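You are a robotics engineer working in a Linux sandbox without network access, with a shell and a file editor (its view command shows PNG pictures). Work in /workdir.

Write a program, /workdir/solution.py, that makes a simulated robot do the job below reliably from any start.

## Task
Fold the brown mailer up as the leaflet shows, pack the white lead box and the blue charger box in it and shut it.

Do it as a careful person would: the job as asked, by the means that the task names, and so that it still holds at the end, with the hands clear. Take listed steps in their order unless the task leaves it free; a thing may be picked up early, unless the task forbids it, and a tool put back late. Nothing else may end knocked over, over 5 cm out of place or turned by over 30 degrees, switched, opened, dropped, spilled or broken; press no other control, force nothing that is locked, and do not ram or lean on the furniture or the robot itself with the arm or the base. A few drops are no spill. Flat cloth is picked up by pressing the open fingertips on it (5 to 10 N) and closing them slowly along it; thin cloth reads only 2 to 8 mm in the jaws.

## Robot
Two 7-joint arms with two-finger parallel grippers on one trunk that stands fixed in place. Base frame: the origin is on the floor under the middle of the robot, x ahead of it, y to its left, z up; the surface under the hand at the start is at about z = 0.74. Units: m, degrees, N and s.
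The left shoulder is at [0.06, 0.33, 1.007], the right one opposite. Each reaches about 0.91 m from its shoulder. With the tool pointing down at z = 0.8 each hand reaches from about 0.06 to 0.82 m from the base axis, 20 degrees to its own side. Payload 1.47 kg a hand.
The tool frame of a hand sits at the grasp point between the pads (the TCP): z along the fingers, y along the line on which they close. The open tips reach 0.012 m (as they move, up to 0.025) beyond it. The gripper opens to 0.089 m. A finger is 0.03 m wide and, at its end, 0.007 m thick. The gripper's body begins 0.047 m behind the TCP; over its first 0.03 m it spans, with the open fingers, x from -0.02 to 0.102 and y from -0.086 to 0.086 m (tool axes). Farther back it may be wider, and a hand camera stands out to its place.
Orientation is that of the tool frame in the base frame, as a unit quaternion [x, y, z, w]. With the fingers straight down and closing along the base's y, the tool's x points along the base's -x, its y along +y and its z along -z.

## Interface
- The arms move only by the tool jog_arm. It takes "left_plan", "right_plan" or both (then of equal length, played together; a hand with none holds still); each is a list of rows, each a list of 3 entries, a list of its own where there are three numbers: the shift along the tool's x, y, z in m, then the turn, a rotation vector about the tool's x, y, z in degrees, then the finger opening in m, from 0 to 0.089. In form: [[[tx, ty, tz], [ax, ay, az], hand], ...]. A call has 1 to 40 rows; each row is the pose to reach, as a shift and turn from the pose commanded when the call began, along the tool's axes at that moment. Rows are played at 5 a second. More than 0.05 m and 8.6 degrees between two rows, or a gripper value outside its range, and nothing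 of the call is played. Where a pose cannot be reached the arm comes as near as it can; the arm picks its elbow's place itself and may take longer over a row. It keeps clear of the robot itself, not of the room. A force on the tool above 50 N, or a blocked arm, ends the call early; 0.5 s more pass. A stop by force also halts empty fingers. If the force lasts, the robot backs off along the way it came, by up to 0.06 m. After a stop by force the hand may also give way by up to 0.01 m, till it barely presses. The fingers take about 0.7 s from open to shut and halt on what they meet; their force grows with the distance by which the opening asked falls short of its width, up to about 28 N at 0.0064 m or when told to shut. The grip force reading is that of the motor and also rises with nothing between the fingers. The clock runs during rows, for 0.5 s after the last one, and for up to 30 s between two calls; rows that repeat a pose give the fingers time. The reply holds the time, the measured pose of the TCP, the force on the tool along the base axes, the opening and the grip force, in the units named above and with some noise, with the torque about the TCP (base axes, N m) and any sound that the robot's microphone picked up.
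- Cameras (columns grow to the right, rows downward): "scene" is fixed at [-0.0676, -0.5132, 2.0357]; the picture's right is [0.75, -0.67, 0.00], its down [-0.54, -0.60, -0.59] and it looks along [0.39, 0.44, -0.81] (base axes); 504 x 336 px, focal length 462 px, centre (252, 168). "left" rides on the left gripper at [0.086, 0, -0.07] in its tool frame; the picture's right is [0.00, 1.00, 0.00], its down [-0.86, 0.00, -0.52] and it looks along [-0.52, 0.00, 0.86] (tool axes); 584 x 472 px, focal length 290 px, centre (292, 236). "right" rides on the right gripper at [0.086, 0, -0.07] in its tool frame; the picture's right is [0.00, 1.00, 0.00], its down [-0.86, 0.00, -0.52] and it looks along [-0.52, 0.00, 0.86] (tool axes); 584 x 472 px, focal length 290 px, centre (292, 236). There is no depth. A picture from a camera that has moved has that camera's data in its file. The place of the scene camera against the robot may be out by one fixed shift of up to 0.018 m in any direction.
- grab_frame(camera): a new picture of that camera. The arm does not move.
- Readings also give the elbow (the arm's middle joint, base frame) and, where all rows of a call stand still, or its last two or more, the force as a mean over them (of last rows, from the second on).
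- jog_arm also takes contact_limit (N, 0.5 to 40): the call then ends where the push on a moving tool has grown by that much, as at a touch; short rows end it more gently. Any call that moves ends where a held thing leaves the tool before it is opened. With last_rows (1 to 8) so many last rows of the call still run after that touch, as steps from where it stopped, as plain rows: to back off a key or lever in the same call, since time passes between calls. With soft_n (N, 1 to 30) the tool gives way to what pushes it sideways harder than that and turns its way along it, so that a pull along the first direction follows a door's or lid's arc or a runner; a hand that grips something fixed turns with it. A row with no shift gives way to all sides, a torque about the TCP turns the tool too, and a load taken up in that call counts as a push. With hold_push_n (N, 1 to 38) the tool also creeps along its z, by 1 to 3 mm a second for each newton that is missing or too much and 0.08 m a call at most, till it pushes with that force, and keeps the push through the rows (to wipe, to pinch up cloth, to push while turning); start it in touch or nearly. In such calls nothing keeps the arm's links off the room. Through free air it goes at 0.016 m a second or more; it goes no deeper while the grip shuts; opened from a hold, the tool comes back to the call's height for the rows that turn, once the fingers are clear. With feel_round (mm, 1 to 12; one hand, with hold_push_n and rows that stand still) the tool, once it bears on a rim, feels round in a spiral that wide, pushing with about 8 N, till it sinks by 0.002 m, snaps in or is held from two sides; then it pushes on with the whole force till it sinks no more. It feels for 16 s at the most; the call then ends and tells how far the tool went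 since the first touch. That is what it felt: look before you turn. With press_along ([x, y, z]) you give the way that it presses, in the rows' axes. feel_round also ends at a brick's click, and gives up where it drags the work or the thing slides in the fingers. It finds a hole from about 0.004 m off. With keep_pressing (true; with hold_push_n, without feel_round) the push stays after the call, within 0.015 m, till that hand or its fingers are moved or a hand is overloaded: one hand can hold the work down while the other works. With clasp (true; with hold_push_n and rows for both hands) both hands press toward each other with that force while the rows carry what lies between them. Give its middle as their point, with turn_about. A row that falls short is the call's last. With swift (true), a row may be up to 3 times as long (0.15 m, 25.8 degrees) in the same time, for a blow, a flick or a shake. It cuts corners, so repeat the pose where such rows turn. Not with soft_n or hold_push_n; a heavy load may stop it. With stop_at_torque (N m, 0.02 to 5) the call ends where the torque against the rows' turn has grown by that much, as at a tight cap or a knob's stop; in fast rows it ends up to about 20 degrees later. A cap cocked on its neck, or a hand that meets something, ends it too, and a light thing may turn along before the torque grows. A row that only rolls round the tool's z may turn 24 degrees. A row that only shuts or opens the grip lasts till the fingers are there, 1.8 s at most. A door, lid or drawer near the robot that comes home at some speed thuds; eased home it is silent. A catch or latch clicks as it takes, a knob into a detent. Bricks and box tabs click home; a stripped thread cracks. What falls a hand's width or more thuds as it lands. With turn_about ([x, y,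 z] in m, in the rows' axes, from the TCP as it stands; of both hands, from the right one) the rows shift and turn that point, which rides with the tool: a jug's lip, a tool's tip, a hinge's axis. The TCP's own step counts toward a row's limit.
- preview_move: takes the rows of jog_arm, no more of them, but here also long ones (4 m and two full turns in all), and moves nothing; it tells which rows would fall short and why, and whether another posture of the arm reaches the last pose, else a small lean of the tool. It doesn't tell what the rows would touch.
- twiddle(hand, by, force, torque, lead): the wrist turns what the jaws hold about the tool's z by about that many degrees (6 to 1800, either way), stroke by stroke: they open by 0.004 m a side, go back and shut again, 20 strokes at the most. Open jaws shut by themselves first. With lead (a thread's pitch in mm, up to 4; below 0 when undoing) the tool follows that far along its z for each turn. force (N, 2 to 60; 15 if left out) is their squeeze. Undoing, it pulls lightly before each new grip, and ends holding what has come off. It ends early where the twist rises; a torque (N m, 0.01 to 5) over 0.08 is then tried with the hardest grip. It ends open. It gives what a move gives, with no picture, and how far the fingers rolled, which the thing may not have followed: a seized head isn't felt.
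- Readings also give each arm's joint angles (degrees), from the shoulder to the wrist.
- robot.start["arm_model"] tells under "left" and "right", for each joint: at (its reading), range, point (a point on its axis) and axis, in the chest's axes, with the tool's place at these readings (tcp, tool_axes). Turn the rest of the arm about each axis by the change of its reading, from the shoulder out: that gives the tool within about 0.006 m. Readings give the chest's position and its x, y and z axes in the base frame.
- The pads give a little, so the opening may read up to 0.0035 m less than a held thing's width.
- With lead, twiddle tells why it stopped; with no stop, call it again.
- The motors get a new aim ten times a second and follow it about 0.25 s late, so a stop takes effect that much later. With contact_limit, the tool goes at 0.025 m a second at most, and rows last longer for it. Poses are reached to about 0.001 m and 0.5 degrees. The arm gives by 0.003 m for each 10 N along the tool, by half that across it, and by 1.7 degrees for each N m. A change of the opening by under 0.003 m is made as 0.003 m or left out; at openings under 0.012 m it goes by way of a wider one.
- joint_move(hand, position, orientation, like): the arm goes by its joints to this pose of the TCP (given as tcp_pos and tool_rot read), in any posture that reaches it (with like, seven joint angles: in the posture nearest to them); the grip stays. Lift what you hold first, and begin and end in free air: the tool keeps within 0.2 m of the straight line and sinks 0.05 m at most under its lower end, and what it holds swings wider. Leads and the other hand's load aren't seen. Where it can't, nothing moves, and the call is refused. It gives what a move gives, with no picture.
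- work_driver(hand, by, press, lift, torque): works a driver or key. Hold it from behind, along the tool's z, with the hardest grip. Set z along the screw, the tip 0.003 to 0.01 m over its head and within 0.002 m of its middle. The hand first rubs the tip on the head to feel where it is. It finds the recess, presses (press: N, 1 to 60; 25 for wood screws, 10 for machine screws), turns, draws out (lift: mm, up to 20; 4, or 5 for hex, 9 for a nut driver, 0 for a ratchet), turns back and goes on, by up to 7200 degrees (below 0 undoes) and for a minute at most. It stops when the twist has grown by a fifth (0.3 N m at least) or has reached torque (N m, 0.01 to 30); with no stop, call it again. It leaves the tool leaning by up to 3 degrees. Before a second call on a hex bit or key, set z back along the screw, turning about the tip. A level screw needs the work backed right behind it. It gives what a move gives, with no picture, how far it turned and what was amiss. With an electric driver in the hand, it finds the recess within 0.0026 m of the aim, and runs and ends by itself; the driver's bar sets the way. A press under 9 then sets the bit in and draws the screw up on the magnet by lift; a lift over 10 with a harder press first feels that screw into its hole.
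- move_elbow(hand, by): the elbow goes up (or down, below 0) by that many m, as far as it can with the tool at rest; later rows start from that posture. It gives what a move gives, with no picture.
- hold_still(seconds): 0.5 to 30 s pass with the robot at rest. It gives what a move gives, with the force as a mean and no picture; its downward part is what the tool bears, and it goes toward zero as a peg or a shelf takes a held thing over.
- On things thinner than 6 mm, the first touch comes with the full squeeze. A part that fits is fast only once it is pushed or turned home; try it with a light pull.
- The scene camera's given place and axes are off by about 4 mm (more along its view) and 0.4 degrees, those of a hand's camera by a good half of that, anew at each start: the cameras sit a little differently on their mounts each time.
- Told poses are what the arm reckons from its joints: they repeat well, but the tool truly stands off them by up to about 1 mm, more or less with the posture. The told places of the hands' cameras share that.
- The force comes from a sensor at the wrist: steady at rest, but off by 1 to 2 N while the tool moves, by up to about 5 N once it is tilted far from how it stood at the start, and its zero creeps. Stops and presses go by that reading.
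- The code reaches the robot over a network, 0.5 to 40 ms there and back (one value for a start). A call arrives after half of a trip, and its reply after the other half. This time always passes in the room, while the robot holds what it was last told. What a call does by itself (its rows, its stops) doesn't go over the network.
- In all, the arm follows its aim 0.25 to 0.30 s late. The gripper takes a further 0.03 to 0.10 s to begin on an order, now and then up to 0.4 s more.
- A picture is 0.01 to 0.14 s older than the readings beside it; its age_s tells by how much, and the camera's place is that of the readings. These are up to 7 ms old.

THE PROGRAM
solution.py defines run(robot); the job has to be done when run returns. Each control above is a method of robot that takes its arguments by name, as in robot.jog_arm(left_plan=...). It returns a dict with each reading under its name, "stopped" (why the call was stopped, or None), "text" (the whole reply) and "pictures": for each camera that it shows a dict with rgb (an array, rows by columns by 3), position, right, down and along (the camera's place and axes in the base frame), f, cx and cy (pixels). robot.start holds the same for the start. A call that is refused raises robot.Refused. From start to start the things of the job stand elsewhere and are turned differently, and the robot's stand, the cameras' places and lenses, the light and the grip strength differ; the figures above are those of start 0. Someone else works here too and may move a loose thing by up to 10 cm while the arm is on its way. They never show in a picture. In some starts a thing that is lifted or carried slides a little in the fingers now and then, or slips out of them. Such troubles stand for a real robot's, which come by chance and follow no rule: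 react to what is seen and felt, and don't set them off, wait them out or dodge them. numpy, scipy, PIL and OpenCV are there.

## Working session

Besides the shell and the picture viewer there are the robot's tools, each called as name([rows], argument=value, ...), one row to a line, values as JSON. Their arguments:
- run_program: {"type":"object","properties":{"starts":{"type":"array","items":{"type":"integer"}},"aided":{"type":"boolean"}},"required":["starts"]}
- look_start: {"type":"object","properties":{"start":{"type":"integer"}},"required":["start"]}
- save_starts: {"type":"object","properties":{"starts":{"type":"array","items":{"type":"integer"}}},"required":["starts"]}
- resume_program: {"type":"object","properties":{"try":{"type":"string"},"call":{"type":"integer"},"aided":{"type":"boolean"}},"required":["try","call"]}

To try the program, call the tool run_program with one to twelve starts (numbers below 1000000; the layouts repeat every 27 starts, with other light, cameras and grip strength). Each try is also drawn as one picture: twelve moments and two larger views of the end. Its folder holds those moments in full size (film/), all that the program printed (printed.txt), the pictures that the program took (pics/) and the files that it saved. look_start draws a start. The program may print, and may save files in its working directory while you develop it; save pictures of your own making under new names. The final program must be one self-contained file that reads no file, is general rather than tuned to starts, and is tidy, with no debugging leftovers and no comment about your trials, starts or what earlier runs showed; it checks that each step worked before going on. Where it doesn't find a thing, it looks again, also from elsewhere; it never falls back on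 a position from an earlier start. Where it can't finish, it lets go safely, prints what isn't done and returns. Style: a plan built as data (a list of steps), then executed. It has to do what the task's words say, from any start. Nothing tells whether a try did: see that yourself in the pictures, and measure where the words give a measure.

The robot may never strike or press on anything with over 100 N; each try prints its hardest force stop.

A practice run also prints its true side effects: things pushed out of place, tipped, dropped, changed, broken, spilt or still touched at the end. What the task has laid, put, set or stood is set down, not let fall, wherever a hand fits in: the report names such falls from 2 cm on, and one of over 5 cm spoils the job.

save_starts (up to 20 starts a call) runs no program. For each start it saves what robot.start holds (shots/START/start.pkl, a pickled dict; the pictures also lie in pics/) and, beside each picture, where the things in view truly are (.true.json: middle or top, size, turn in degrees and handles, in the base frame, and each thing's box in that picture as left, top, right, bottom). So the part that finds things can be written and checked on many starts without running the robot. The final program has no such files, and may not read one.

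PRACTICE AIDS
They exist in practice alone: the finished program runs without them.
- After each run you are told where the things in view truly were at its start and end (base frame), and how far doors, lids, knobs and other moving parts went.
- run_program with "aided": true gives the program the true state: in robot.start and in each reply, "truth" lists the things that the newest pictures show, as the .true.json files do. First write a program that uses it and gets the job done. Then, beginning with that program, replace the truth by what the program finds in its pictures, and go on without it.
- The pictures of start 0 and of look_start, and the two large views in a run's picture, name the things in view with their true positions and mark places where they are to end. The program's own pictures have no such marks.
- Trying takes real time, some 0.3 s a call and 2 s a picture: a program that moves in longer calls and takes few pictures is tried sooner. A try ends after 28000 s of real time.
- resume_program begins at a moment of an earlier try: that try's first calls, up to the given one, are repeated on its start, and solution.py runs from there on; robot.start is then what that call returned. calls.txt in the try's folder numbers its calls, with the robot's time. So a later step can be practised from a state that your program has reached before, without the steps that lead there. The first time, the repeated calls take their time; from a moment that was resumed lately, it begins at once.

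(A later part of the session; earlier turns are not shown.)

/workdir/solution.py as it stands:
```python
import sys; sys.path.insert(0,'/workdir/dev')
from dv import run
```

```bash
cd /workdir && for r in 087_start12 089_start136 089_start191; do echo $r; dev/G $r 4 5 | grep 'follow\|front=\| 6[5-9]\.*[0-9]* *\] F\[-*0 .*o58\| 7[0-9]\.*[0-9]* *\] F.*o58' | head -7; done; dev/R 089 | cut -c1-90; dev/R 087 | cut -c1-90
```

```text
087_start12
 >10 follow True sh0.89 err[ 0.5 -0.6 -0 ] 
86 t170 r[39.6 3 66.6] F[0 0 0] o58 
88 t176 r[ 40.7 -115.8 75.7] F[ 0 -0 0] o58 
 >11 follow True sh0.88 err[ 0.6 -0.5 -0 ] front=-6/-0
99 t202 r[ 41.4 -60.4 57.1] F[ 5 -13 9] o62/8N front=50 AT[436 1 -87 0] 
101 t207 r[ 37.9 -108.3 64.3] F[0 0 0] o58 front=25 
 >12 follow True sh0.92 err[ 0.6 -0.2 0.4] front=25/25
089_start136
 >9 follow True sh0.83 err[-1.5 -0.9 0.2] 
85 t149 r[40 1.4 70.8] F[-0 0 -0] o58 AT[428 0 -90 0] 
 >10 follow True sh0.85 err[-1.3 -0.9 -0 ] front=-0/0
98 t179 r[ 42.4 -66.8 54.4] F[ 3 -12 7] o60/7N front=46 AT[432 -1 -88 0] 
100 t185 r[ 38.3 -109.5 62.7] F[-0 0 -0] o58 front=22 
 >11 follow True sh0.87 err[-0.9 0.3 -0.2] front=25/22
106 t199 r[39.3 -5.5 42.3] F[-1 -3 2] o36/2N front=134 
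089_start191
 >9 follow True sh0.88 err[-1.1 -0.5 -0.6] 
84 t156 r[39.7 1.8 70 ] F[0 1 0] o58 AT[389 -1 -88 0] 
86 t162 r[ 40.8 -115.5 78.2] F[0 1 1] o58 
 >10 follow True sh0.86 err[-1.5 -0.7 0.2] front=-6/0
97 t186 r[40 -0.4 71 ] F[0 0 1] o58 AT[393 -1 -86 0] 
 >11 follow True sh0.86 err[-1.2 -0.5 0 ] front=-6/2
110 t217 r[ 41.4 -63.9 54 ] F[-1 -4 0] o58/2N front=54 AT[395 -1 -85 0] 
/workdir/runs/089_start13/
  97 t179 r[ 41.5 -68.6 54.1] F[ 3 -10 4] o61/6N front=45 AT[427 6 -86 0] 
  131 t254 r[102.1 155.4 88.3] F[6 6 2] o68/4N back=12 lid=28 wingR=4 AT[421 8 -87 0] 
  144 t286 r[ 93.6 109.2 127.8] F[-0 2 -1] o66 back=28 lid=44 wingR=8 AT[419 8 -88 0] 
  258 t574 l[183.7 -0.5 59 ] F[ 7 -3 6] o46/3N topL=12 innerL=41 AT[418 4 -89 0] 
  332 t773 r[179.5 -0.4 60.1] F[ 8 -1 8] o46/4N topR=11 innerR=41 AT[412 10 -89 0] 
/workdir/runs/089_start136/
  85 t149 r[40 1.4 70.8] F[-0 0 -0] o58 AT[428 0 -90 0] 
  98 t179 r[ 42.4 -66.8 54.4] F[ 3 -12 7] o60/7N front=46 AT[432 -1 -88 0] 
  132 t256 r[103.1 158 88.6] F[6 7 2] o68/5N back=12 lid=29 wingR=4 AT[428 1 -89 0] 
  145 t287 r[ 93.8 112 126.6] F[-0 2 -2] o66 back=29 lid=40 wingR=7 AT[426 2 -90 0] 
  258 t579 l[184.4 -0.3 59.4] F[ 8 -4 8] o45/4N topL=10 innerL=41 AT[424 -2 -91 0] 
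  328 t767 r[178.6 1 59.8] F[ 8 -0 7] o46/4N topR=10 innerR=42 AT[423 6 -91 0] 
/workdir/runs/089_start191/
  84 t156 r[39.7 1.8 70 ] F[0 1 0] o58 AT[389 -1 -88 0] 
  97 t186 r[40 -0.4 71 ] F[0 0 1] o58 AT[393 -1 -86 0] 
  110 t217 r[ 41.4 -63.9 54 ] F[-1 -4 0] o58/2N front=54 AT[395 -1 -85 0] 
  144 t290 r[102.2 157.5 88.6] F[6 6 2] o68/4N back=12 lid=28 wingR=5 AT[389 1 -86 0] 
  157 t324 r[ 94.7 113.9 126.2] F[ 0 2 -1] o66 back=30 lid=39 wingR=7 AT[387 1 -87 0] 
  271 t611 l[185.6 -1.6 58.3] F[ 8 -2 6] o46/4N topL=12 innerL=38 AT[385 -3 -88 0] 
  341 t788 r[182.6 0.4 58.6] F[8 0 6] o46/4N topR=12 innerR=37 AT[383 5 -87 0] 
/workdir/runs/089_start246/
  144 t272 r[101.5 153.7 89.2] F[6 5 2] o68/4N back=11 lid=31 wingR=5 AT[432 4 -91 0] 
  157 t304 r[ 91 99.3 130 ] F[ 1 2 -1] o67 back=34 lid=42 wingR=8 
  271 t586 l[186.1 0.4 59.4] F[ 9 -3 8] o45/4N topL=10 innerL=42 AT[430 1 -92 0] 
  347 t783 r[175.6 1.2 61.1] F[ 8 -3 9] o45/4N topR=9 innerR=46 AT[435 7 -89 0] 
/workdir/runs/087_start11/
  85 t171 r[ 41.2 -68.1 54 ] F[ 3 -11 5] o60/6N front=46 AT[428 3 -85 0] 
  119 t244 r[ 91.3 96.5 132.5] F[ 0 -0 -1] o66 lid=5 AT[422 6 -87 0] 
  132 t276 r[ 91.3 97.4 129.1] F[ 1 2 -1] o67 back=31 lid=46 wingR=8 AT[418 7 -88 0] 
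  245 t560 l[182.6 -0.2 60.1] F[ 9 -4 9] o46/4N topL=9 innerL=43 AT[417 2 -89 0] 
  318 t738 r[178.9 1.8 59.9] F[ 9 -0 7] o45/4N topR=11 innerR=42 AT[416 10 -88 0] 
/workdir/runs/087_start12/
  86 t170 r[39.6 3 66.6] F[0 0 0] o58 
  99 t202 r[ 41.4 -60.4 57.1] F[ 5 -13 9] o62/8N front=50 AT[436 1 -87 0] 
  133 t276 r[ 92 101.2 130.8] F[-0 -0 -0] o66 lid=5 AT[431 3 -88 0] 
  146 t308 r[ 92 99.8 128.5] F[ 2 2 -0] o66 back=26 lid=50 wingR=8 AT[426 5 -89 0] 
  260 t594 l[184.8 0.6 59.1] F[ 8 -4 8] o46/4N topL=10 innerL=41 AT[427 0 -90 0] 
  334 t794 r[179.8 -0.4 60 ] F[ 9 -1 7] o46/4N topR=11 innerR=41 AT[423 9 -89 0] 
/workdir/runs/087_start13/
/workdir/runs/087_start81/
  109 t232 r[ 96.9 144.3 99.4] F[-0 -0 0] o66 lid=8 AT[436 6 -89 0] STOP ['stopped in row 
  130 t276 r[ 93.7 108.3 128.1] F[ 0 2 -1] o67 back=30 lid=41 wingR=7 AT[434 7 -90 0] 
  244 t560 l[180.7 -1.2 57.7] F[1 1 0] o44 outerL=5 topL=10 innerL=39 AT[433 4 -90 0] 
  318 t746 r[176 1.5 61.1] F[ 9 -3 9] o45/3N topR=9 innerR=46 AT[433 12 -89 0] 
```

```bash
cd /workdir && ls && cat build.py && diff -r src bak/src_094 && echo same && wc -l src/*.py
```

```text
bak
build.py
dev
log.txt
pics
runs
shots
solution.py
src
start0
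import glob,sys
out='\n\n\n'.join(open(f).read().strip('\n') for f in sorted(glob.glob('/workdir/src/*.py')))+'\n'
open('/workdir/dev/sol.py','w').write(out)
if 'final' in sys.argv: open('/workdir/solution.py','w').write(out)
else: open('/workdir/solution.py','w').write("import sys; sys.path.insert(0,'/workdir/dev')\nfrom dv import run\n")
same
  226 src/a_model.py
  144 src/b_paths.py
  260 src/c_vision.py
  174 src/d_arms.py
  606 src/e_job.py
 1410 total
```

```bash
cd /workdir && cat src/e_job.py
```

```text
# ------------------------------------------------------------------ the job

BEST_X = 425
SET_TIME = 5
SQUEEZE = 3.5
CAMERA_OUT = 86
OUTER_SURVEY = pose_at((280, 60, 300), cam=180)
INNER_SURVEYS = pose_at((100, 60, 300), 20, 0, 180), pose_at((200, 60, 300), cam=0)
SURVEY_SHIFTS = (0, 0, 0), (40, -50, 20), (60, 40, 0)
SIDE_VIEW = pose_at((190, -50, 245), 16, -3, -20)
FRONT_VIEW = pose_at((70, -50, 250), 0, -22, 270)
INSIDE_VIEW = pose_at((0, -25, 170), cam=270)

# A hold presses on a surface at the height z, pinches a wall, or bears on the top edges of the ears.
Hold = namedtuple('Hold', 'kind pose newtons z sideways', defaults=(0, 0, (0, 0)))
BASE_BEHIND_FRONT = Hold('press', pose_at((0, 35, 0), 25, 10, 150), 30, sideways=(0, -3))
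BASE_BEFORE_BACK = Hold('press', pose_at((40, -5, 0), 20, 0, 180), 24, sideways=(-1, 2))
SIDE_PANEL = Hold('press', pose_at((205, 0, 0), 10, 0, 0, 70), 20)
BASE = Hold('press', pose_at((40, 0, 0), 18, 0, 0), 25)
RIM = Hold('press', pose_at((104, 10, 66), 28, 0, 0), 20, z=60)
WALL = Hold('pinch', pose_at((94, -25, 45), 0, -18, 270, 34))
EARS = Hold('bear', draw_ears_path(-15), z=70)

# A box's grip is given about its own middle, with its length along u. The slot is the v where it is set down;
# `lowest` is how far the fingertips can go down there before the hand meets the walls.
Box = namedtuple('Box', 'name hand size colour grip width slot lowest')
WHITE_BOX = Box('white lead box', 'left', (115, 44, 19), lambda rgb: rgb[..., :2].min(-1),
                pose_at((0, 0, 9), 0, 0, 0, 70), 44, -18, 24)
BLUE_BOX = Box('blue charger box', 'right', (80, 48, 22), lambda rgb: rgb[..., 2] - rgb[..., 0],
               pose_at((0, -8, 9), 0, -18, 270, 89), 80, 28, 5)
BOXES = WHITE_BOX, BLUE_BOX
FLOOR = 2 * HALF_CARD
# The open mailer with its wings, from above; and a hand's camera and knuckles as balls, from the middle of the tips.
FOOTPRINT = [(-100, -60), (100, -60), (143, 62), (-143, 62)]
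BULGES = np.array([(86, 0, -90, 42), (0, 66, -72, 22), (0, -66, -72, 22)])


class Job:
    def __init__(self, robot):
        self.robot, self.arms, self.eyes = robot, Arms(robot), Eyes()
        self.holds, self.site, self.packed, self.carried, self.stale = {}, None, [], None, False
        self.worked, self.vain_surveys = {}, 0

    # ---- looking

    def view(self, hand):
        arms, other = self.arms, OTHER[hand]
        arms.wait(0.5)
        picture = self.robot.grab_frame(camera=hand)['pictures'][hand]
        return View(picture, self.eyes.mounts[hand], arms.gap(hand), (*arms.reading(other), arms.gap(other)))

    def survey(self):
        """Look over the whole bench with both hands; the first time, also choose where to fold."""
        arms, eyes, views = self.arms, self.eyes, []
        shift = SURVEY_SHIFTS[self.vain_surveys % len(SURVEY_SHIFTS)]
        self.vain_surveys += 1
        arms.set_frame(420, 0, -90)
        hands = sorted(HANDS, key=lambda hand: -SIDE[hand] * arms.tcp[hand][1])
        for poses in [OUTER_SURVEY], INNER_SURVEYS:
            for hand in hands:
                for pose in poses:
                    arms.jump(hand, moved(pose, *shift))
                    views.append(self.view(hand))
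        if not (eyes.calibrate(views) if self.site is None else eyes.find(views)):
            raise Trouble('the mailer is not to be seen')
        if self.site is None:
            edge = eyes.find_edge(views)
            self.site = np.array([np.clip(BEST_X, edge + 85, edge + 185), 0, -90])
        arms.set_frame(*eyes.place)
        eyes.find_clutter(views)
        for box in BOXES:
            if box not in self.packed and not eyes.find_box(box, views):
                raise Trouble(f'the {box.name} is not to be seen')
        self.stale, self.vain_surveys = False, 0

    def look(self, hand):
        """Measure where the mailer is, and the creases worked since the last look."""
        arms, views = self.arms, []
        pose = FRONT_VIEW if arms.pose(hand)[5] > 170 and self.eyes.locked else SIDE_VIEW
        for shift in (0, 0, 0), (40, -30, 70):
            arms.travel(hand, moved(pose, *shift))
            views.append(self.view(hand))
            if self.eyes.follow(views, self.worked) or (len(views) > 1 and self.eyes.find(views)):
                self.worked = {}
                return arms.set_frame(*self.eyes.place)
        raise Lost('the mailer is not where it was')

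    def look_inside(self, box):
        """The u, v and angle of a box on the mailer's floor."""
        arms, eyes = self.arms, self.eyes
        for shift in (0, 0, 0), (30, 10, 40):
            arms.travel('right', moved(INSIDE_VIEW, *shift))
            views = [self.view('right')]
            if eyes.follow(views, {}) and eyes.find_box(box, views, FLOOR, eyes.place[:2], 50):
                arms.set_frame(*eyes.place)
                x, y, yaw = eyes.boxes[box.name] - eyes.place
                return *(arms.frame.T @ [x, y, 0])[:2], wrap(yaw, 180)
        raise Lost(f'the {box.name} is not in the mailer')

    def outline(self, place):
        """Points along the panels of the flat blank when it lies at this place."""
        points = np.vstack([np.linspace(panel.outline, np.roll(panel.outline, 1, 0), 8).reshape(-1, 2)
                            for panel in PANELS.values()])
        return points @ turn(UP, place[2])[:2, :2].T + place[:2]

    # ---- holding

    def let_go(self, hand):
        arms, hold = self.arms, self.holds.pop(hand, None)
        if hold:
            if hold.kind == 'pinch':
                arms.grip(hand, hold.pose[6])
            arms.rise(hand, max(30, 110 - arms.pose(hand)[2]))
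        if np.linalg.norm((arms.pose(hand) - STATION)[[0, 1, 2, 6]]) > 15:
            arms.to_station(hand)

    def stand_clear(self):
        for hand in sorted(HANDS, key=lambda hand: hand in self.holds):
            self.let_go(hand)

    def take(self, hand, hold):
        arms = self.arms
        arms.travel(hand, hold.pose, 130 if hold.z else 110)
        self.holds[hand] = hold
        if hold.kind == 'press':
            arms.touch_down(hand, hold.pose, hold.z)
            arms.press(hand, hold.newtons, hold.sideways)
        elif hold.kind == 'bear':
            arms.move(hand, hold.pose, *trace(draw_ears_path, -15, 0, step=5), *trace(draw_ears_path, 0, 11, step=1.5))
        else:
            arms.ease(hand, hold.pose)
            arms.grip(hand, 0)

    def hold(self, hand, hold):
        """Hold the mailer with this hand, then find its place with the other."""
        if self.holds.get(hand) is hold:
            return
        if hand in self.holds:
            self.let_go(hand)
        self.let_go(OTHER[hand])
        self.take(hand, hold)
        before = self.eyes.place
        self.look(OTHER[hand])
        if size(self.eyes.place - before) > 15:
            raise Trouble('the mailer has been moved')

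    # ---- the boxes

    def lack_of_room(self, pose):
        """By how much a hand in this pose comes too near to the mailer, once its walls stand."""
        gaps = distance_to(FOOTPRINT, pose[:3] + BULGES[:, :3] @ tool_axes(pose).T) - BULGES[:, 3]
        return max(0, 20 - gaps.min()) if self.eyes.locked else 0

    def box_pose(self, box, place):
        """The grip for a box lying at this place, turned the way that keeps off the mailer and the robot."""
        hand, arms = box.hand, self.arms

        def awkwardness(pose):
            tcp, axes, _ = arms.target(hand, pose)
            wrist, usual = tcp - 240 * axes[:, 2], np.clip(box.grip[5], 30, 165)
            return self.lack_of_room(pose) + 2 * max(0, 260 - wrist[0]) + abs(pose[5] - usual) / 30

        u, v, _ = arms.own_axes(hand).T @ (np.r_[place[:2], BENCH_Z] - arms.origin)
        least = 30 + wrap(box.grip[5] + SIDE[hand] * (place[2] - bearing(*arms.frame[:2, 0])) - 30, 180)
        return min((carried(box.grip, u, v, cam - box.grip[5]) for cam in np.arange(least, 275, 180)), key=awkwardness)

    def look_down(self, box, height):
        """Find a box from just beyond its end, where its sides hardly show; if need be from higher up."""
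        arms, hand, place = self.arms, box.hand, self.eyes.boxes[box.name]
        grip = self.box_pose(box, place)
        end = (sum(box.size[:2]) - box.width) / 2
        for z, beyond in (height, 15), (220, 90):
            pose = pose_at(grip[:3] + (end + beyond - CAMERA_OUT) * heading(grip[5]) + z * UP, 0, 0, *grip[5:])
            while self.lack_of_room(pose):
                pose = moved(pose, u=5)
            arms.travel(hand, pose, min(z, 110))
            arms.move(hand, pose)
            if self.eyes.find_box(box, [self.view(hand)], 0, place[:2], min(z, 140)):
                return self.eyes.boxes[box.name]
        raise Lost(f'the {box.name} is not where it was')

    def pick(self, box):
        arms, hand, place = self.arms, box.hand, self.look_down(box, 110)
        for _ in range(3):
            aimed, place = place, self.look_down(box, 45)
            if np.linalg.norm((place - aimed)[:2]) < 15:
                break
        pose = self.box_pose(box, place)
        arms.move(hand, moved(pose, z=45), moved(pose, z=24))
        arms.ease(hand, pose, limit=4)
        arms.grip(hand, box.width - SQUEEZE)
        arms.loaded, self.carried = True, box
        arms.move(hand, moved(arms.pose(hand), z=15), step=8)
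        if not self.gripped(box):
            raise Trouble(f'the {box.name} is not in the fingers')

    def gripped(self, box):
        return self.arms.reply[f'{box.hand}_finger_force'] > 4 and abs(self.arms.gap(box.hand) - box.width + 0.5) < 2.2

    def put_down(self, box, lowest, opening):
        """Lower a box until it stands, and leave it."""
        arms, hand = self.arms, box.hand
        arms.move(hand, np.r_[arms.pose(hand)[:2], lowest, arms.pose(hand)[3:]], step=2, contact_limit=2)
        if arms.pose(hand)[2] > max(lowest + 5, 22):
            raise Trouble(f'the {box.name} caught on something')
        arms.loaded, self.carried = False, None
        arms.grip(hand, opening)
        arms.move(hand, moved(arms.pose(hand), z=30), step=10)
        arms.rise(hand, 70)

    def put_on_bench(self, box, place):
        arms, pose = self.arms, opened(self.box_pose(box, place), box.width - SQUEEZE)
        arms.move(box.hand, moved(pose, z=arms.pose(box.hand)[2] - pose[2]), moved(pose, z=15), step=25)
        self.put_down(box, 2, box.grip[6])
        self.eyes.boxes[box.name] = place
        self.look_down(box, 110)
        self.let_go(box.hand)

    def clearance(self, box, place, points):
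        """How far a box at this place lies from each of these points of the bench."""
        length, width, _ = box.size
        local = (points - place[:2]) @ turn(UP, place[2])[:2, :2]
        return distance_to(rectangle(-length / 2, length / 2, -width / 2, width / 2), local)

    def move_aside(self, box):
        """Put a box on a free spot if the sliding blank or the folding hands would meet it."""
        eyes, place = self.eyes, self.eyes.boxes[box.name]
        swept = np.vstack([self.outline(at) for at in np.linspace(eyes.place, self.site, 12)]
                          + [grid(range(-70, 140, 10), range(-270, 271, 10)) + self.site[:2]])
        if self.clearance(box, place, swept).min() > 18:
            return
        taken = np.vstack([swept, eyes.taken[self.clearance(box, place, eyes.taken) > 25]])
        spots = [np.array([self.site[0] + x, -SIDE[box.hand] * y, 0])
                 for y in range(325, 560, 15) for x in (50, 20, 80, -10, 110, -40)]
        spot = max(spots, key=lambda spot: min(32, self.clearance(box, spot, taken).min()))
        self.arms.set_frame(*self.site)
        self.pick(box)
        self.put_on_bench(box, spot)
        if self.clearance(box, eyes.boxes[box.name], swept).min() < 10:
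            raise Trouble(f'the {box.name} is still in the way')

    def carry_in(self, box):
        """Carry a box in over a side wall and set it down in its slot."""
        arms, hand = self.arms, box.hand
        self.pick(box)
        lifted = arms.pose(hand)
        clear = np.r_[np.maximum(lifted[:2], (325, -30)), lifted[2:]]
        if self.lack_of_room(lifted):
            arms.move(hand, clear, step=25)
            self.look(OTHER[hand])
            self.let_go(OTHER[hand])
        slot = opened(moved(box.grip, v=box.slot, z=FLOOR), box.width - SQUEEZE)
        above, beside = moved(slot, z=84), np.r_[240, slot[1] - 12, clear[2], slot[3:]]
        arms.move(hand, clear, np.r_[clear[:3], slot[3:5], min(slot[5], 250), slot[6]], beside,
                  moved(above, 190, -12), moved(above, v=-12), above, step=25)
        if arms.move(hand, moved(slot, z=24), step=5, contact_limit=5) and arms.pose(hand)[2] > slot[2] + 35:
            raise Trouble(f'the {box.name} caught on a wall')
        self.put_down(box, box.lowest, box.width + 5)
        self.eyes.boxes[box.name] = self.eyes.place

    def pack(self, box):
        self.stand_clear()
        self.look(box.hand)
        if np.linalg.norm((self.eyes.boxes[box.name] - self.eyes.place)[:2]) > 70:
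            self.carry_in(box)
        self.let_go('left')
        self.look_inside(box)
        self.packed.append(box)

    def shove(self, box, goal):
        """Ease a packed box toward the front wall, to make room behind it."""
        arms, hand = self.arms, 'right'
        for _ in range(3):
            u, v, angle = self.look_inside(box)
            if v + box.size[0] / 3 * abs(sin(angle)) < goal + 5:
                return
            behind = resting(pose_at((u + 2 * np.clip(angle, -12, 12), 33, 0), 0, -24, 270), FLOOR + 4)
            arms.move(hand, moved(behind, v=-12, z=90), moved(behind, z=50))
            arms.ease(hand, behind, limit=4)
            arms.move(hand, moved(behind, v=goal + box.size[1] / 2 + 20 - behind[1]), step=2)
            arms.move(hand, moved(arms.pose(hand), v=4), moved(arms.pose(hand), v=4, z=90))
        raise Trouble(f'the {box.name} does not slide forward')

    # ---- sliding the blank

    def drag(self, way):
        """Press two fingertips on the blank and move them by this x, y and turn."""
        arms, tip = self.arms, pose_at((110, 0, 0), cam=0)
        start = np.r_[self.eyes.place[:2], self.eyes.place[2] + np.clip(-90 - way[2] / 2 - self.eyes.place[2], -50, 50)]
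        arms.set_frame(*start)
        for hand in HANDS:
            arms.travel(hand, tip, 60)
            arms.move(hand, moved(tip, z=12))
        arms.play({hand: [arms.target(hand, moved(tip, z=z)) for z in (9, 6, 4, 2, 1, 0, 0)] for hand in HANDS})
        rows = {hand: [] for hand in HANDS}
        for phase in np.linspace(0, 180, int(size(way) / 5) + 4)[1:]:
            arms.set_frame(*start + way * (1 - cos(phase)) / 2)
            for hand in HANDS:
                rows[hand].append(arms.target(hand, tip))
        arms.play(rows, hold_push_n=10)
        arms.play({hand: [arms.target(hand, moved(tip, z=z)) for z in (10, 50)] for hand in HANDS})

    def square_up(self):
        """Slide the blank until it lies square before the robot. It may follow the fingertips only in part."""
< truncated lines 305-313 >
... size(left))
            self.drag(way)
            eyes.place = place + follows * way
            arms.set_frame(*self.site)
            arms.to_station('left')
            self.look('right')
            follows = np.clip(size(eyes.place - place) / size(way), 0.35, 1)
        raise Trouble('the blank does not slide into place')

    # ---- folding

    def rub_up(self, hand, edge, path, newtons, up_to):
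        """Press a pad against the edge of a flat flap, raise it by friction and let it spring back."""
        arms, path, outward = self.arms, partial(path, depth=-0.8), heading(edge.outward)
        start = moved(path(0, -7), *edge.slant)
        arms.travel(hand, start)
        arms.jump(hand, moved(start, z=60))
        floor = max(arms.touch_down(hand, start), -0.5)
        pressed = resting(path(0, 2.5), floor - 1)
        arms.move(hand, resting(start, floor - 0.5))
        arms.move(hand, pressed, step=2)
        # The push takes a while to build up, so the pad waits on the bench for it within the same call.
        angles = np.r_[np.zeros(10), np.linspace(0, 1, 31)[1:] ** 1.3 * up_to]
        push = unit(0.8 * max(0, arms.bend(hand) @ outward) * UP - outward)
        arms.move(hand, *[path(angle) + pressed - path(0) for angle in angles], **arms.pushing(hand, push, newtons))
        arms.wait(3)
        now = arms.pose(hand)
        arms.move(hand, np.r_[path(0, -20)[:2], now[2] + 10, now[3:]], step=10)

    def lift(self, hand, edge, path, expected, first=44):
        """Bend a flap up until a finger fits under its edge; tells the angle at which to go under it."""
        rubs = [(13, first), (14, 44), (13, 44), (19, 44)]
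        while True:
            _, _, z = on_card(self.eyes.angles, edge.panel.format(hand), SIDE[hand] * edge.point[0], edge.point[1])
            if z > 0.23 * edge.radius:
                return np.degrees(np.arcsin(np.clip(z - 5, 16, 0.82 * edge.radius) / edge.radius))
            if not rubs:
                raise Trouble('the pad slips off the edge of the card')
            self.worked = expected
            self.rub_up(hand, edge, path, *rubs.pop(0))
            self.look(hand)

    def bend_pinched(self, hand, path, start, bent, rest):
        """Pinch a panel from the side, bend its creases from their start angles, and let go where they rest."""
        arms, outside = self.arms, pose_at((260, 20, 200), cam=0, opening=44)
        arms.to_station(hand, 0)
        arms.move(hand, outside, moved(path(*start, 44), u=60, z=20))
        arms.ease(hand, path(*start, 44))
        arms.grip(hand, 0)
        arms.move(hand, *trace(path, start, bent))
        arms.wait(SET_TIME)
        arms.move(hand, *trace(path, bent, rest, step=6))
        arms.grip(hand, 30)
        arms.move(hand, moved(path(*rest, 30), u=60, z=10), outside)

    def fold_front(self, hand):
        arms, start = self.arms, self.lift(hand, FRONT_EDGE, front_path, {'front': 22})
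        arms.travel(hand, front_path(start, -7))
        arms.move(hand, moved(front_path(start, -7), z=15))
        arms.move(hand, front_path(start, -7), *trace(front_path, start, 138), step=8)
        arms.wait(SET_TIME)
        clear = opened(moved(front_path(78), v=-10), 50)
        arms.move(hand, *trace(front_path, 138, 78, step=15), clear, moved(clear, z=40))

    def lift_back(self, hand):
        """The first rub only kinks the lid, which lets the pad take the wing's edge higher up for the second."""
        return self.lift(hand, WING_EDGE, back_path, {'back': 8, 'lid': 15}, first=29)

    def fold_back(self, hand):
        arms, start = self.arms, self.lift_back(hand)
        arms.travel(hand, moved(back_path(start, -12), u=70), 130)
        arms.move(hand, moved(back_path(start, -12), u=70, z=10), back_path(start, -12), *trace(back_path, start, 142))
        arms.wait(SET_TIME)
        arms.move(hand, *trace(back_path, 142, 66, step=6))
        arms.move(hand, moved(arms.pose(hand), u=90, z=30))

    def set_back(self, hand):
        """If the lid's crease gave way in place of the back wall's, bend both to where they belong."""
        back, lid = self.eyes.angles['back'], self.eyes.angles['lid']
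        if back < 69 or lid > 6:
            self.bend_pinched(hand, back_and_lid_path, (back, lid), (140, -np.clip(lid, 8, 25)), (77, 0))

    def fold_ears(self, hand):
        arms = self.arms
        for wall in ('back', 'front'):
            if self.eyes.angles[f'{wall} ear {hand}'] < 75:
                path = partial(ear_path, wall, self.eyes.angles[wall])
                entry = moved(path(-15), u=40 * (wall == 'back'))
                arms.travel(hand, entry, 150 if wall == 'back' else 110)
                arms.move(hand, moved(entry, z=25))
                arms.ease(hand, entry, path(-15), limit=10)
                arms.move(hand, *trace(path, -15, 155, step=10))
                arms.wait(SET_TIME)
                arms.move(hand, *trace(path, 155, 70, step=12), moved(path(70), u=15))

    def nudge_ears(self, hand):
        """Push back ears that stand out over the side panel, or they would block it."""
        self.arms.travel(hand, nudge_ears_path(160))
        self.arms.ease(hand, nudge_ears_path(160), nudge_ears_path(85), limit=10)
        self.arms.wait(SET_TIME)
        self.arms.move(hand, nudge_ears_path(130))

    def raise_side(self, hand):
        arms, start = self.arms, max(17, self.lift(hand, SIDE_EDGE, side_path, {f'inner {hand}': 20}) - 3)
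        arms.travel(hand, side_path(start, -10))
        arms.move(hand, moved(side_path(start, -10), z=15))
        arms.move(hand, side_path(start, -10), *trace(side_path, start, 60, step=5), step=8)
        arms.move(hand, raise_path(0, 58), *trace(raise_path, (0, 58), (92, 55), (92, 62), step=5), step=8)
        arms.wait(SET_TIME)
        clear = moved(raise_path(55, 30), u=20)
        arms.move(hand, *trace(raise_path, (92, 62), (55, 30), step=6), moved(clear, z=5), moved(clear, z=70))

    def roll_side(self, hand):
        """Roll the inner wall over the ears and press its tabs home."""
        arms, angles = self.arms, self.eyes.angles
        if angles[f'outer {hand}'] < 81 and angles[f'top {hand}'] + angles[f'inner {hand}'] < 75:
            entry = moved(roll_path(50, 25), u=15)
            way = trace(roll_path, (50, 25), (91, 45), (91, 75), step=6) + trace(roll_path, (90, 75), (90, 99), step=3)
        else:
            # A wall that has sprung out again is pushed upright from outside.
            entry = pose_at((165, 20, 40), 35, -25, 270, 68, pad=-34)
            way = [moved(entry, u=-15, z=2), moved(entry, u=-40, z=12), moved(entry, u=-64, z=12), roll_path(90, 99)]
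        arms.travel(hand, moved(entry, u=10, z=60))
        arms.ease(hand, entry, limit=10)
        arms.move(hand, *way, *trace(roll_path, (90, 99), (90, 150), step=3), step=20)
        for _ in range(3):
            arms.move(hand, roll_path(90, 150), *trace(roll_path, (90, 150), (90, 180), step=2))
            arms.move(hand, moved(arms.pose(hand), z=-6), step=2, contact_limit=5)
            arms.grip(hand, 0)
            if arms.gap(hand) < 13:
                break
        else:
            raise Trouble('the tabs catch on the floor')
        arms.clicks = 0
        for _ in range(3):
            arms.press(hand, 30)
            arms.move(hand, *[opened(arms.pose(hand), 13)] * 12, **arms.pushing(hand, -UP, 30))
            if arms.clicks >= 2:
                break
            arms.grip(hand, 0)
        arms.grip(hand, 28)
        arms.rise(hand, 90)

    def fold_wing(self, hand):
        arms, outside = self.arms, pose_at((200, 0, 140), cam=225)
        if self.eyes.angles['lid'] > 3:
            before = pose_at((40, -20, 150), 0, -35, 250)
            arms.travel(hand, before, 200)
            arms.move(hand, before, *[moved(before, v=78 + self.eyes.angles['lid'])] * 15, before, step=15)
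        arms.travel(hand, outside)
        arms.move(hand, moved(wing_path(-20), u=60, z=20), wing_path(-20))
        arms.ease(hand, *trace(wing_path, -20, 163, step=8), limit=18)
        arms.wait(SET_TIME)
        arms.move(hand, *trace(wing_path, 163, 70, step=12), moved(wing_path(70), u=40, z=10), outside)

    def fold_tuck(self, hand):
        """Crease the tuck; meanwhile a lid that leans is bent the other way, so that it ends upright."""
        tuck, lid = self.eyes.angles['tuck'], self.eyes.angles['lid']
        self.bend_pinched(hand, tuck_path, (max(0, tuck), lid), (95, -0.6 * lid), (55, 0))

    def shut_lid(self, hand):
        """Bring the lid over with the tuck curled in, let the tuck go inside the front wall, and press."""
        arms, start, corner = self.arms, lid_path(-6, 32, 89), lid_and_tuck_path(68, 102)
        arms.to_station(hand, start[5])
        arms.move(hand, moved(start, u=200, v=10, z=20), moved(start, v=10, z=20), start)
        arms.ease(hand, *trace(lid_path, (-6, 32, 89), (0, 32, 89), (52, 12, 89), step=3),
                  *trace(lid_and_tuck_path, (52, 32), (52, 113), (60, 109), (68, 102), step=3),
                  *trace(lid_path, (68, corner[4], corner[6]), (68, -10, 70)),
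                  *trace(lid_path, (68, -10, 70), (89, -10, 70), step=2), limit=18)
        arms.move(hand, *[arms.pose(hand)] * 12, **arms.pushing(hand, -UP, 15))
        arms.wait(3)
        arms.rise(hand, 70)

    def free(self, hand):
        """Get a hand clear of the work from wherever it stopped."""
        arms = self.arms
        arms.take_reading(hand)
        arms.loaded, box = False, self.carried
        if box and box.hand == hand:
            if self.gripped(box):
                arms.rise(hand, max(0, 96 - arms.pose(hand)[2]))
                return self.put_on_bench(box, self.eyes.boxes[box.name])
            self.carried = None
            arms.grip(hand, min(89, box.width + 8))
        elif hand not in self.holds:
            arms.grip(hand, min(89, arms.gap(hand) + 14))
        if hand not in self.holds and np.linalg.norm(arms.pose(hand)[3:5]) < 55:
            arms.rise(hand, max(0, 110 - arms.pose(hand)[2]))
        self.let_go(hand)

    def recover(self, trouble):
        """Free both hands, the one that holds the mailer last, and find everything again."""
        for hand in sorted(HANDS, key=lambda hand: hand in self.holds):
            cramped = False
            for _ in range(3):
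                try:
                    if cramped:
                        self.arms.move(hand, moved(self.arms.pose(hand), v=60))
                    self.free(hand)
                    break
                except (Trouble, self.robot.Refused) as more:
                    print(f'The {hand} hand is not free yet: {more}')
                    cramped = isinstance(more, OutOfReach)
        self.stale = self.stale or isinstance(trouble, Lost)


# ------------------------------------------------------------------ the plan

# In a folding step one hand works while the other takes `hold`. `goal` gives the least, the usual and the
# greatest angle that each crease may end at; `locks` are the angles that can no longer change after the step.
Step = namedtuple('Step', 'name action arguments hold goal locks', defaults=((), None, {}, {}))


def ears_step(side):
    return Step(f'turn in the {side} ears', Job.fold_ears, (side,), BASE,
                {f'{wall} ear {side}': (65, 85, 115) for wall in ('back', 'front')})


def side_steps(side, raising_hold, rolling_hold, **locks):
    outer, top, inner = (f'{name} {side}' for name in ('outer', 'top', 'inner'))
    return [
        Step(f'raise the {side} side', Job.raise_side, (side,), raising_hold,
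             {outer: (32, 50, 100), inner: (-10, 22, 125)}),
        Step(f'roll the {side} inner wall in', Job.roll_side, (side,), rolling_hold,
             {outer: (81, 90, 103), top: (-10, 88, 130), inner: (-10, 92, 130)},
             {outer: 90, top: 90, inner: 90, f'front ear {side}': 90, f'back ear {side}': 90, **locks})]


PLAN = [
    Step('find the mailer and the boxes', Job.survey),
    Step('make room on the right', Job.move_aside, (BLUE_BOX,)),
    Step('make room on the left', Job.move_aside, (WHITE_BOX,)),
    Step('lay the blank square', Job.square_up),
    Step('raise the front wall', Job.fold_front, ('right',), BASE_BEHIND_FRONT, {'front': (55, 76, 100)}),
    Step('lift the back wall', Job.lift_back, ('right',), BASE_BEFORE_BACK),
    Step('raise the back wall', Job.fold_back, ('right',), SIDE_PANEL, {'back': (35, 72, 100)}),
    Step('set the back wall', Job.set_back, ('right',), SIDE_PANEL, {'back': (58, 76, 100), 'lid': (-10, 0, 20)}),
    ears_step('right'),
    ears_step('left'),
    *side_steps('left', BASE, EARS),
    Step('push the right ears in again', Job.nudge_ears, ('right',), WALL),
    *side_steps('right', WALL, WALL, front=89, back=89.5),
    Step('pack the white lead box', Job.pack, (WHITE_BOX,)),
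    Step('make room behind it', Job.shove, (WHITE_BOX, -26)),
    Step('pack the blue charger box', Job.pack, (BLUE_BOX,)),
    Step('turn in the right wing', Job.fold_wing, ('right',), WALL, {'wing right': (85, 94, 120)}),
    Step('turn in the left wing', Job.fold_wing, ('left',), WALL, {'wing left': (85, 94, 120)}),
    Step('crease the tuck', Job.fold_tuck, ('left',), WALL, {'tuck': (35, 53, 100)}),
    Step('shut the lid', Job.shut_lid, ('left',), RIM, {'lid': (85, 90, 100), 'tuck': (70, 88, 125)}),
    Step('take the hands away', Job.stand_clear),
]
TRIES = 4


def unmet(job, step):
    """Look at the creases that a step works on, and tell which of them are not as they should be."""
    job.worked = {**job.worked, **{crease: usual for crease, (_, usual, _) in step.goal.items()}}
    job.look(step.arguments[0])
    return [f'the {crease} crease stands at {job.eyes.angles[crease]:.0f} degrees'
            for crease, (least, _, most) in step.goal.items() if not least <= job.eyes.angles[crease] <= most]


def attempt(job, step, again):
    """Do a step once; raises Trouble unless the cameras then show its goal."""
    if job.stale:
        job.survey()
    if again and step.goal and not unmet(job, step) and not step.locks:
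        return
    if step.hold:
        job.hold(OTHER[step.arguments[0]], step.hold)
    step.action(job, *step.arguments)
    faults = step.goal and unmet(job, step)
    if faults:
        raise Trouble(', '.join(faults))
    job.eyes.locked.update(step.locks)


def execute(job, plan):
    for index, step in enumerate(plan):
        for tries in range(TRIES):
            try:
                attempt(job, step, tries > 0)
                break
            except (Trouble, job.robot.Refused) as trouble:
                print(f'Could not {step.name}: {trouble}')
                job.recover(trouble)
        else:
            print('Not done:', '; '.join(left.name for left in plan[index:]))
            return
    print('The mailer is packed and shut.')


def run(robot):
    execute(Job(robot), PLAN)
```

```bash
cd /workdir && sed -i 's/^TRIES = 4$/TRIES = 6/; s/rubs = \[(13, first), (14, 44), (13, 44), (19, 44)\]/rubs = [(13, first), (14, 44), (16, 44), (19, 44)]/' src/e_job.py && diff -r src bak/src_094; python3 build.py final && python3 -c "import ast;ast.parse(open('solution.py').read())" && wc -l solution.py && grep -nE "open\(|truth|pickle|imread|imwrite" solution.py; cp solution.py bak/solution_095.py; cp -r src bak/src_095
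```

```text
diff -r src/e_job.py bak/src_094/e_job.py
344c344
<         rubs = [(13, first), (14, 44), (16, 44), (19, 44)]
---
>         rubs = [(13, first), (14, 44), (13, 44), (19, 44)]
564c564
< TRIES = 6
---
> TRIES = 4
1412 solution.py
```

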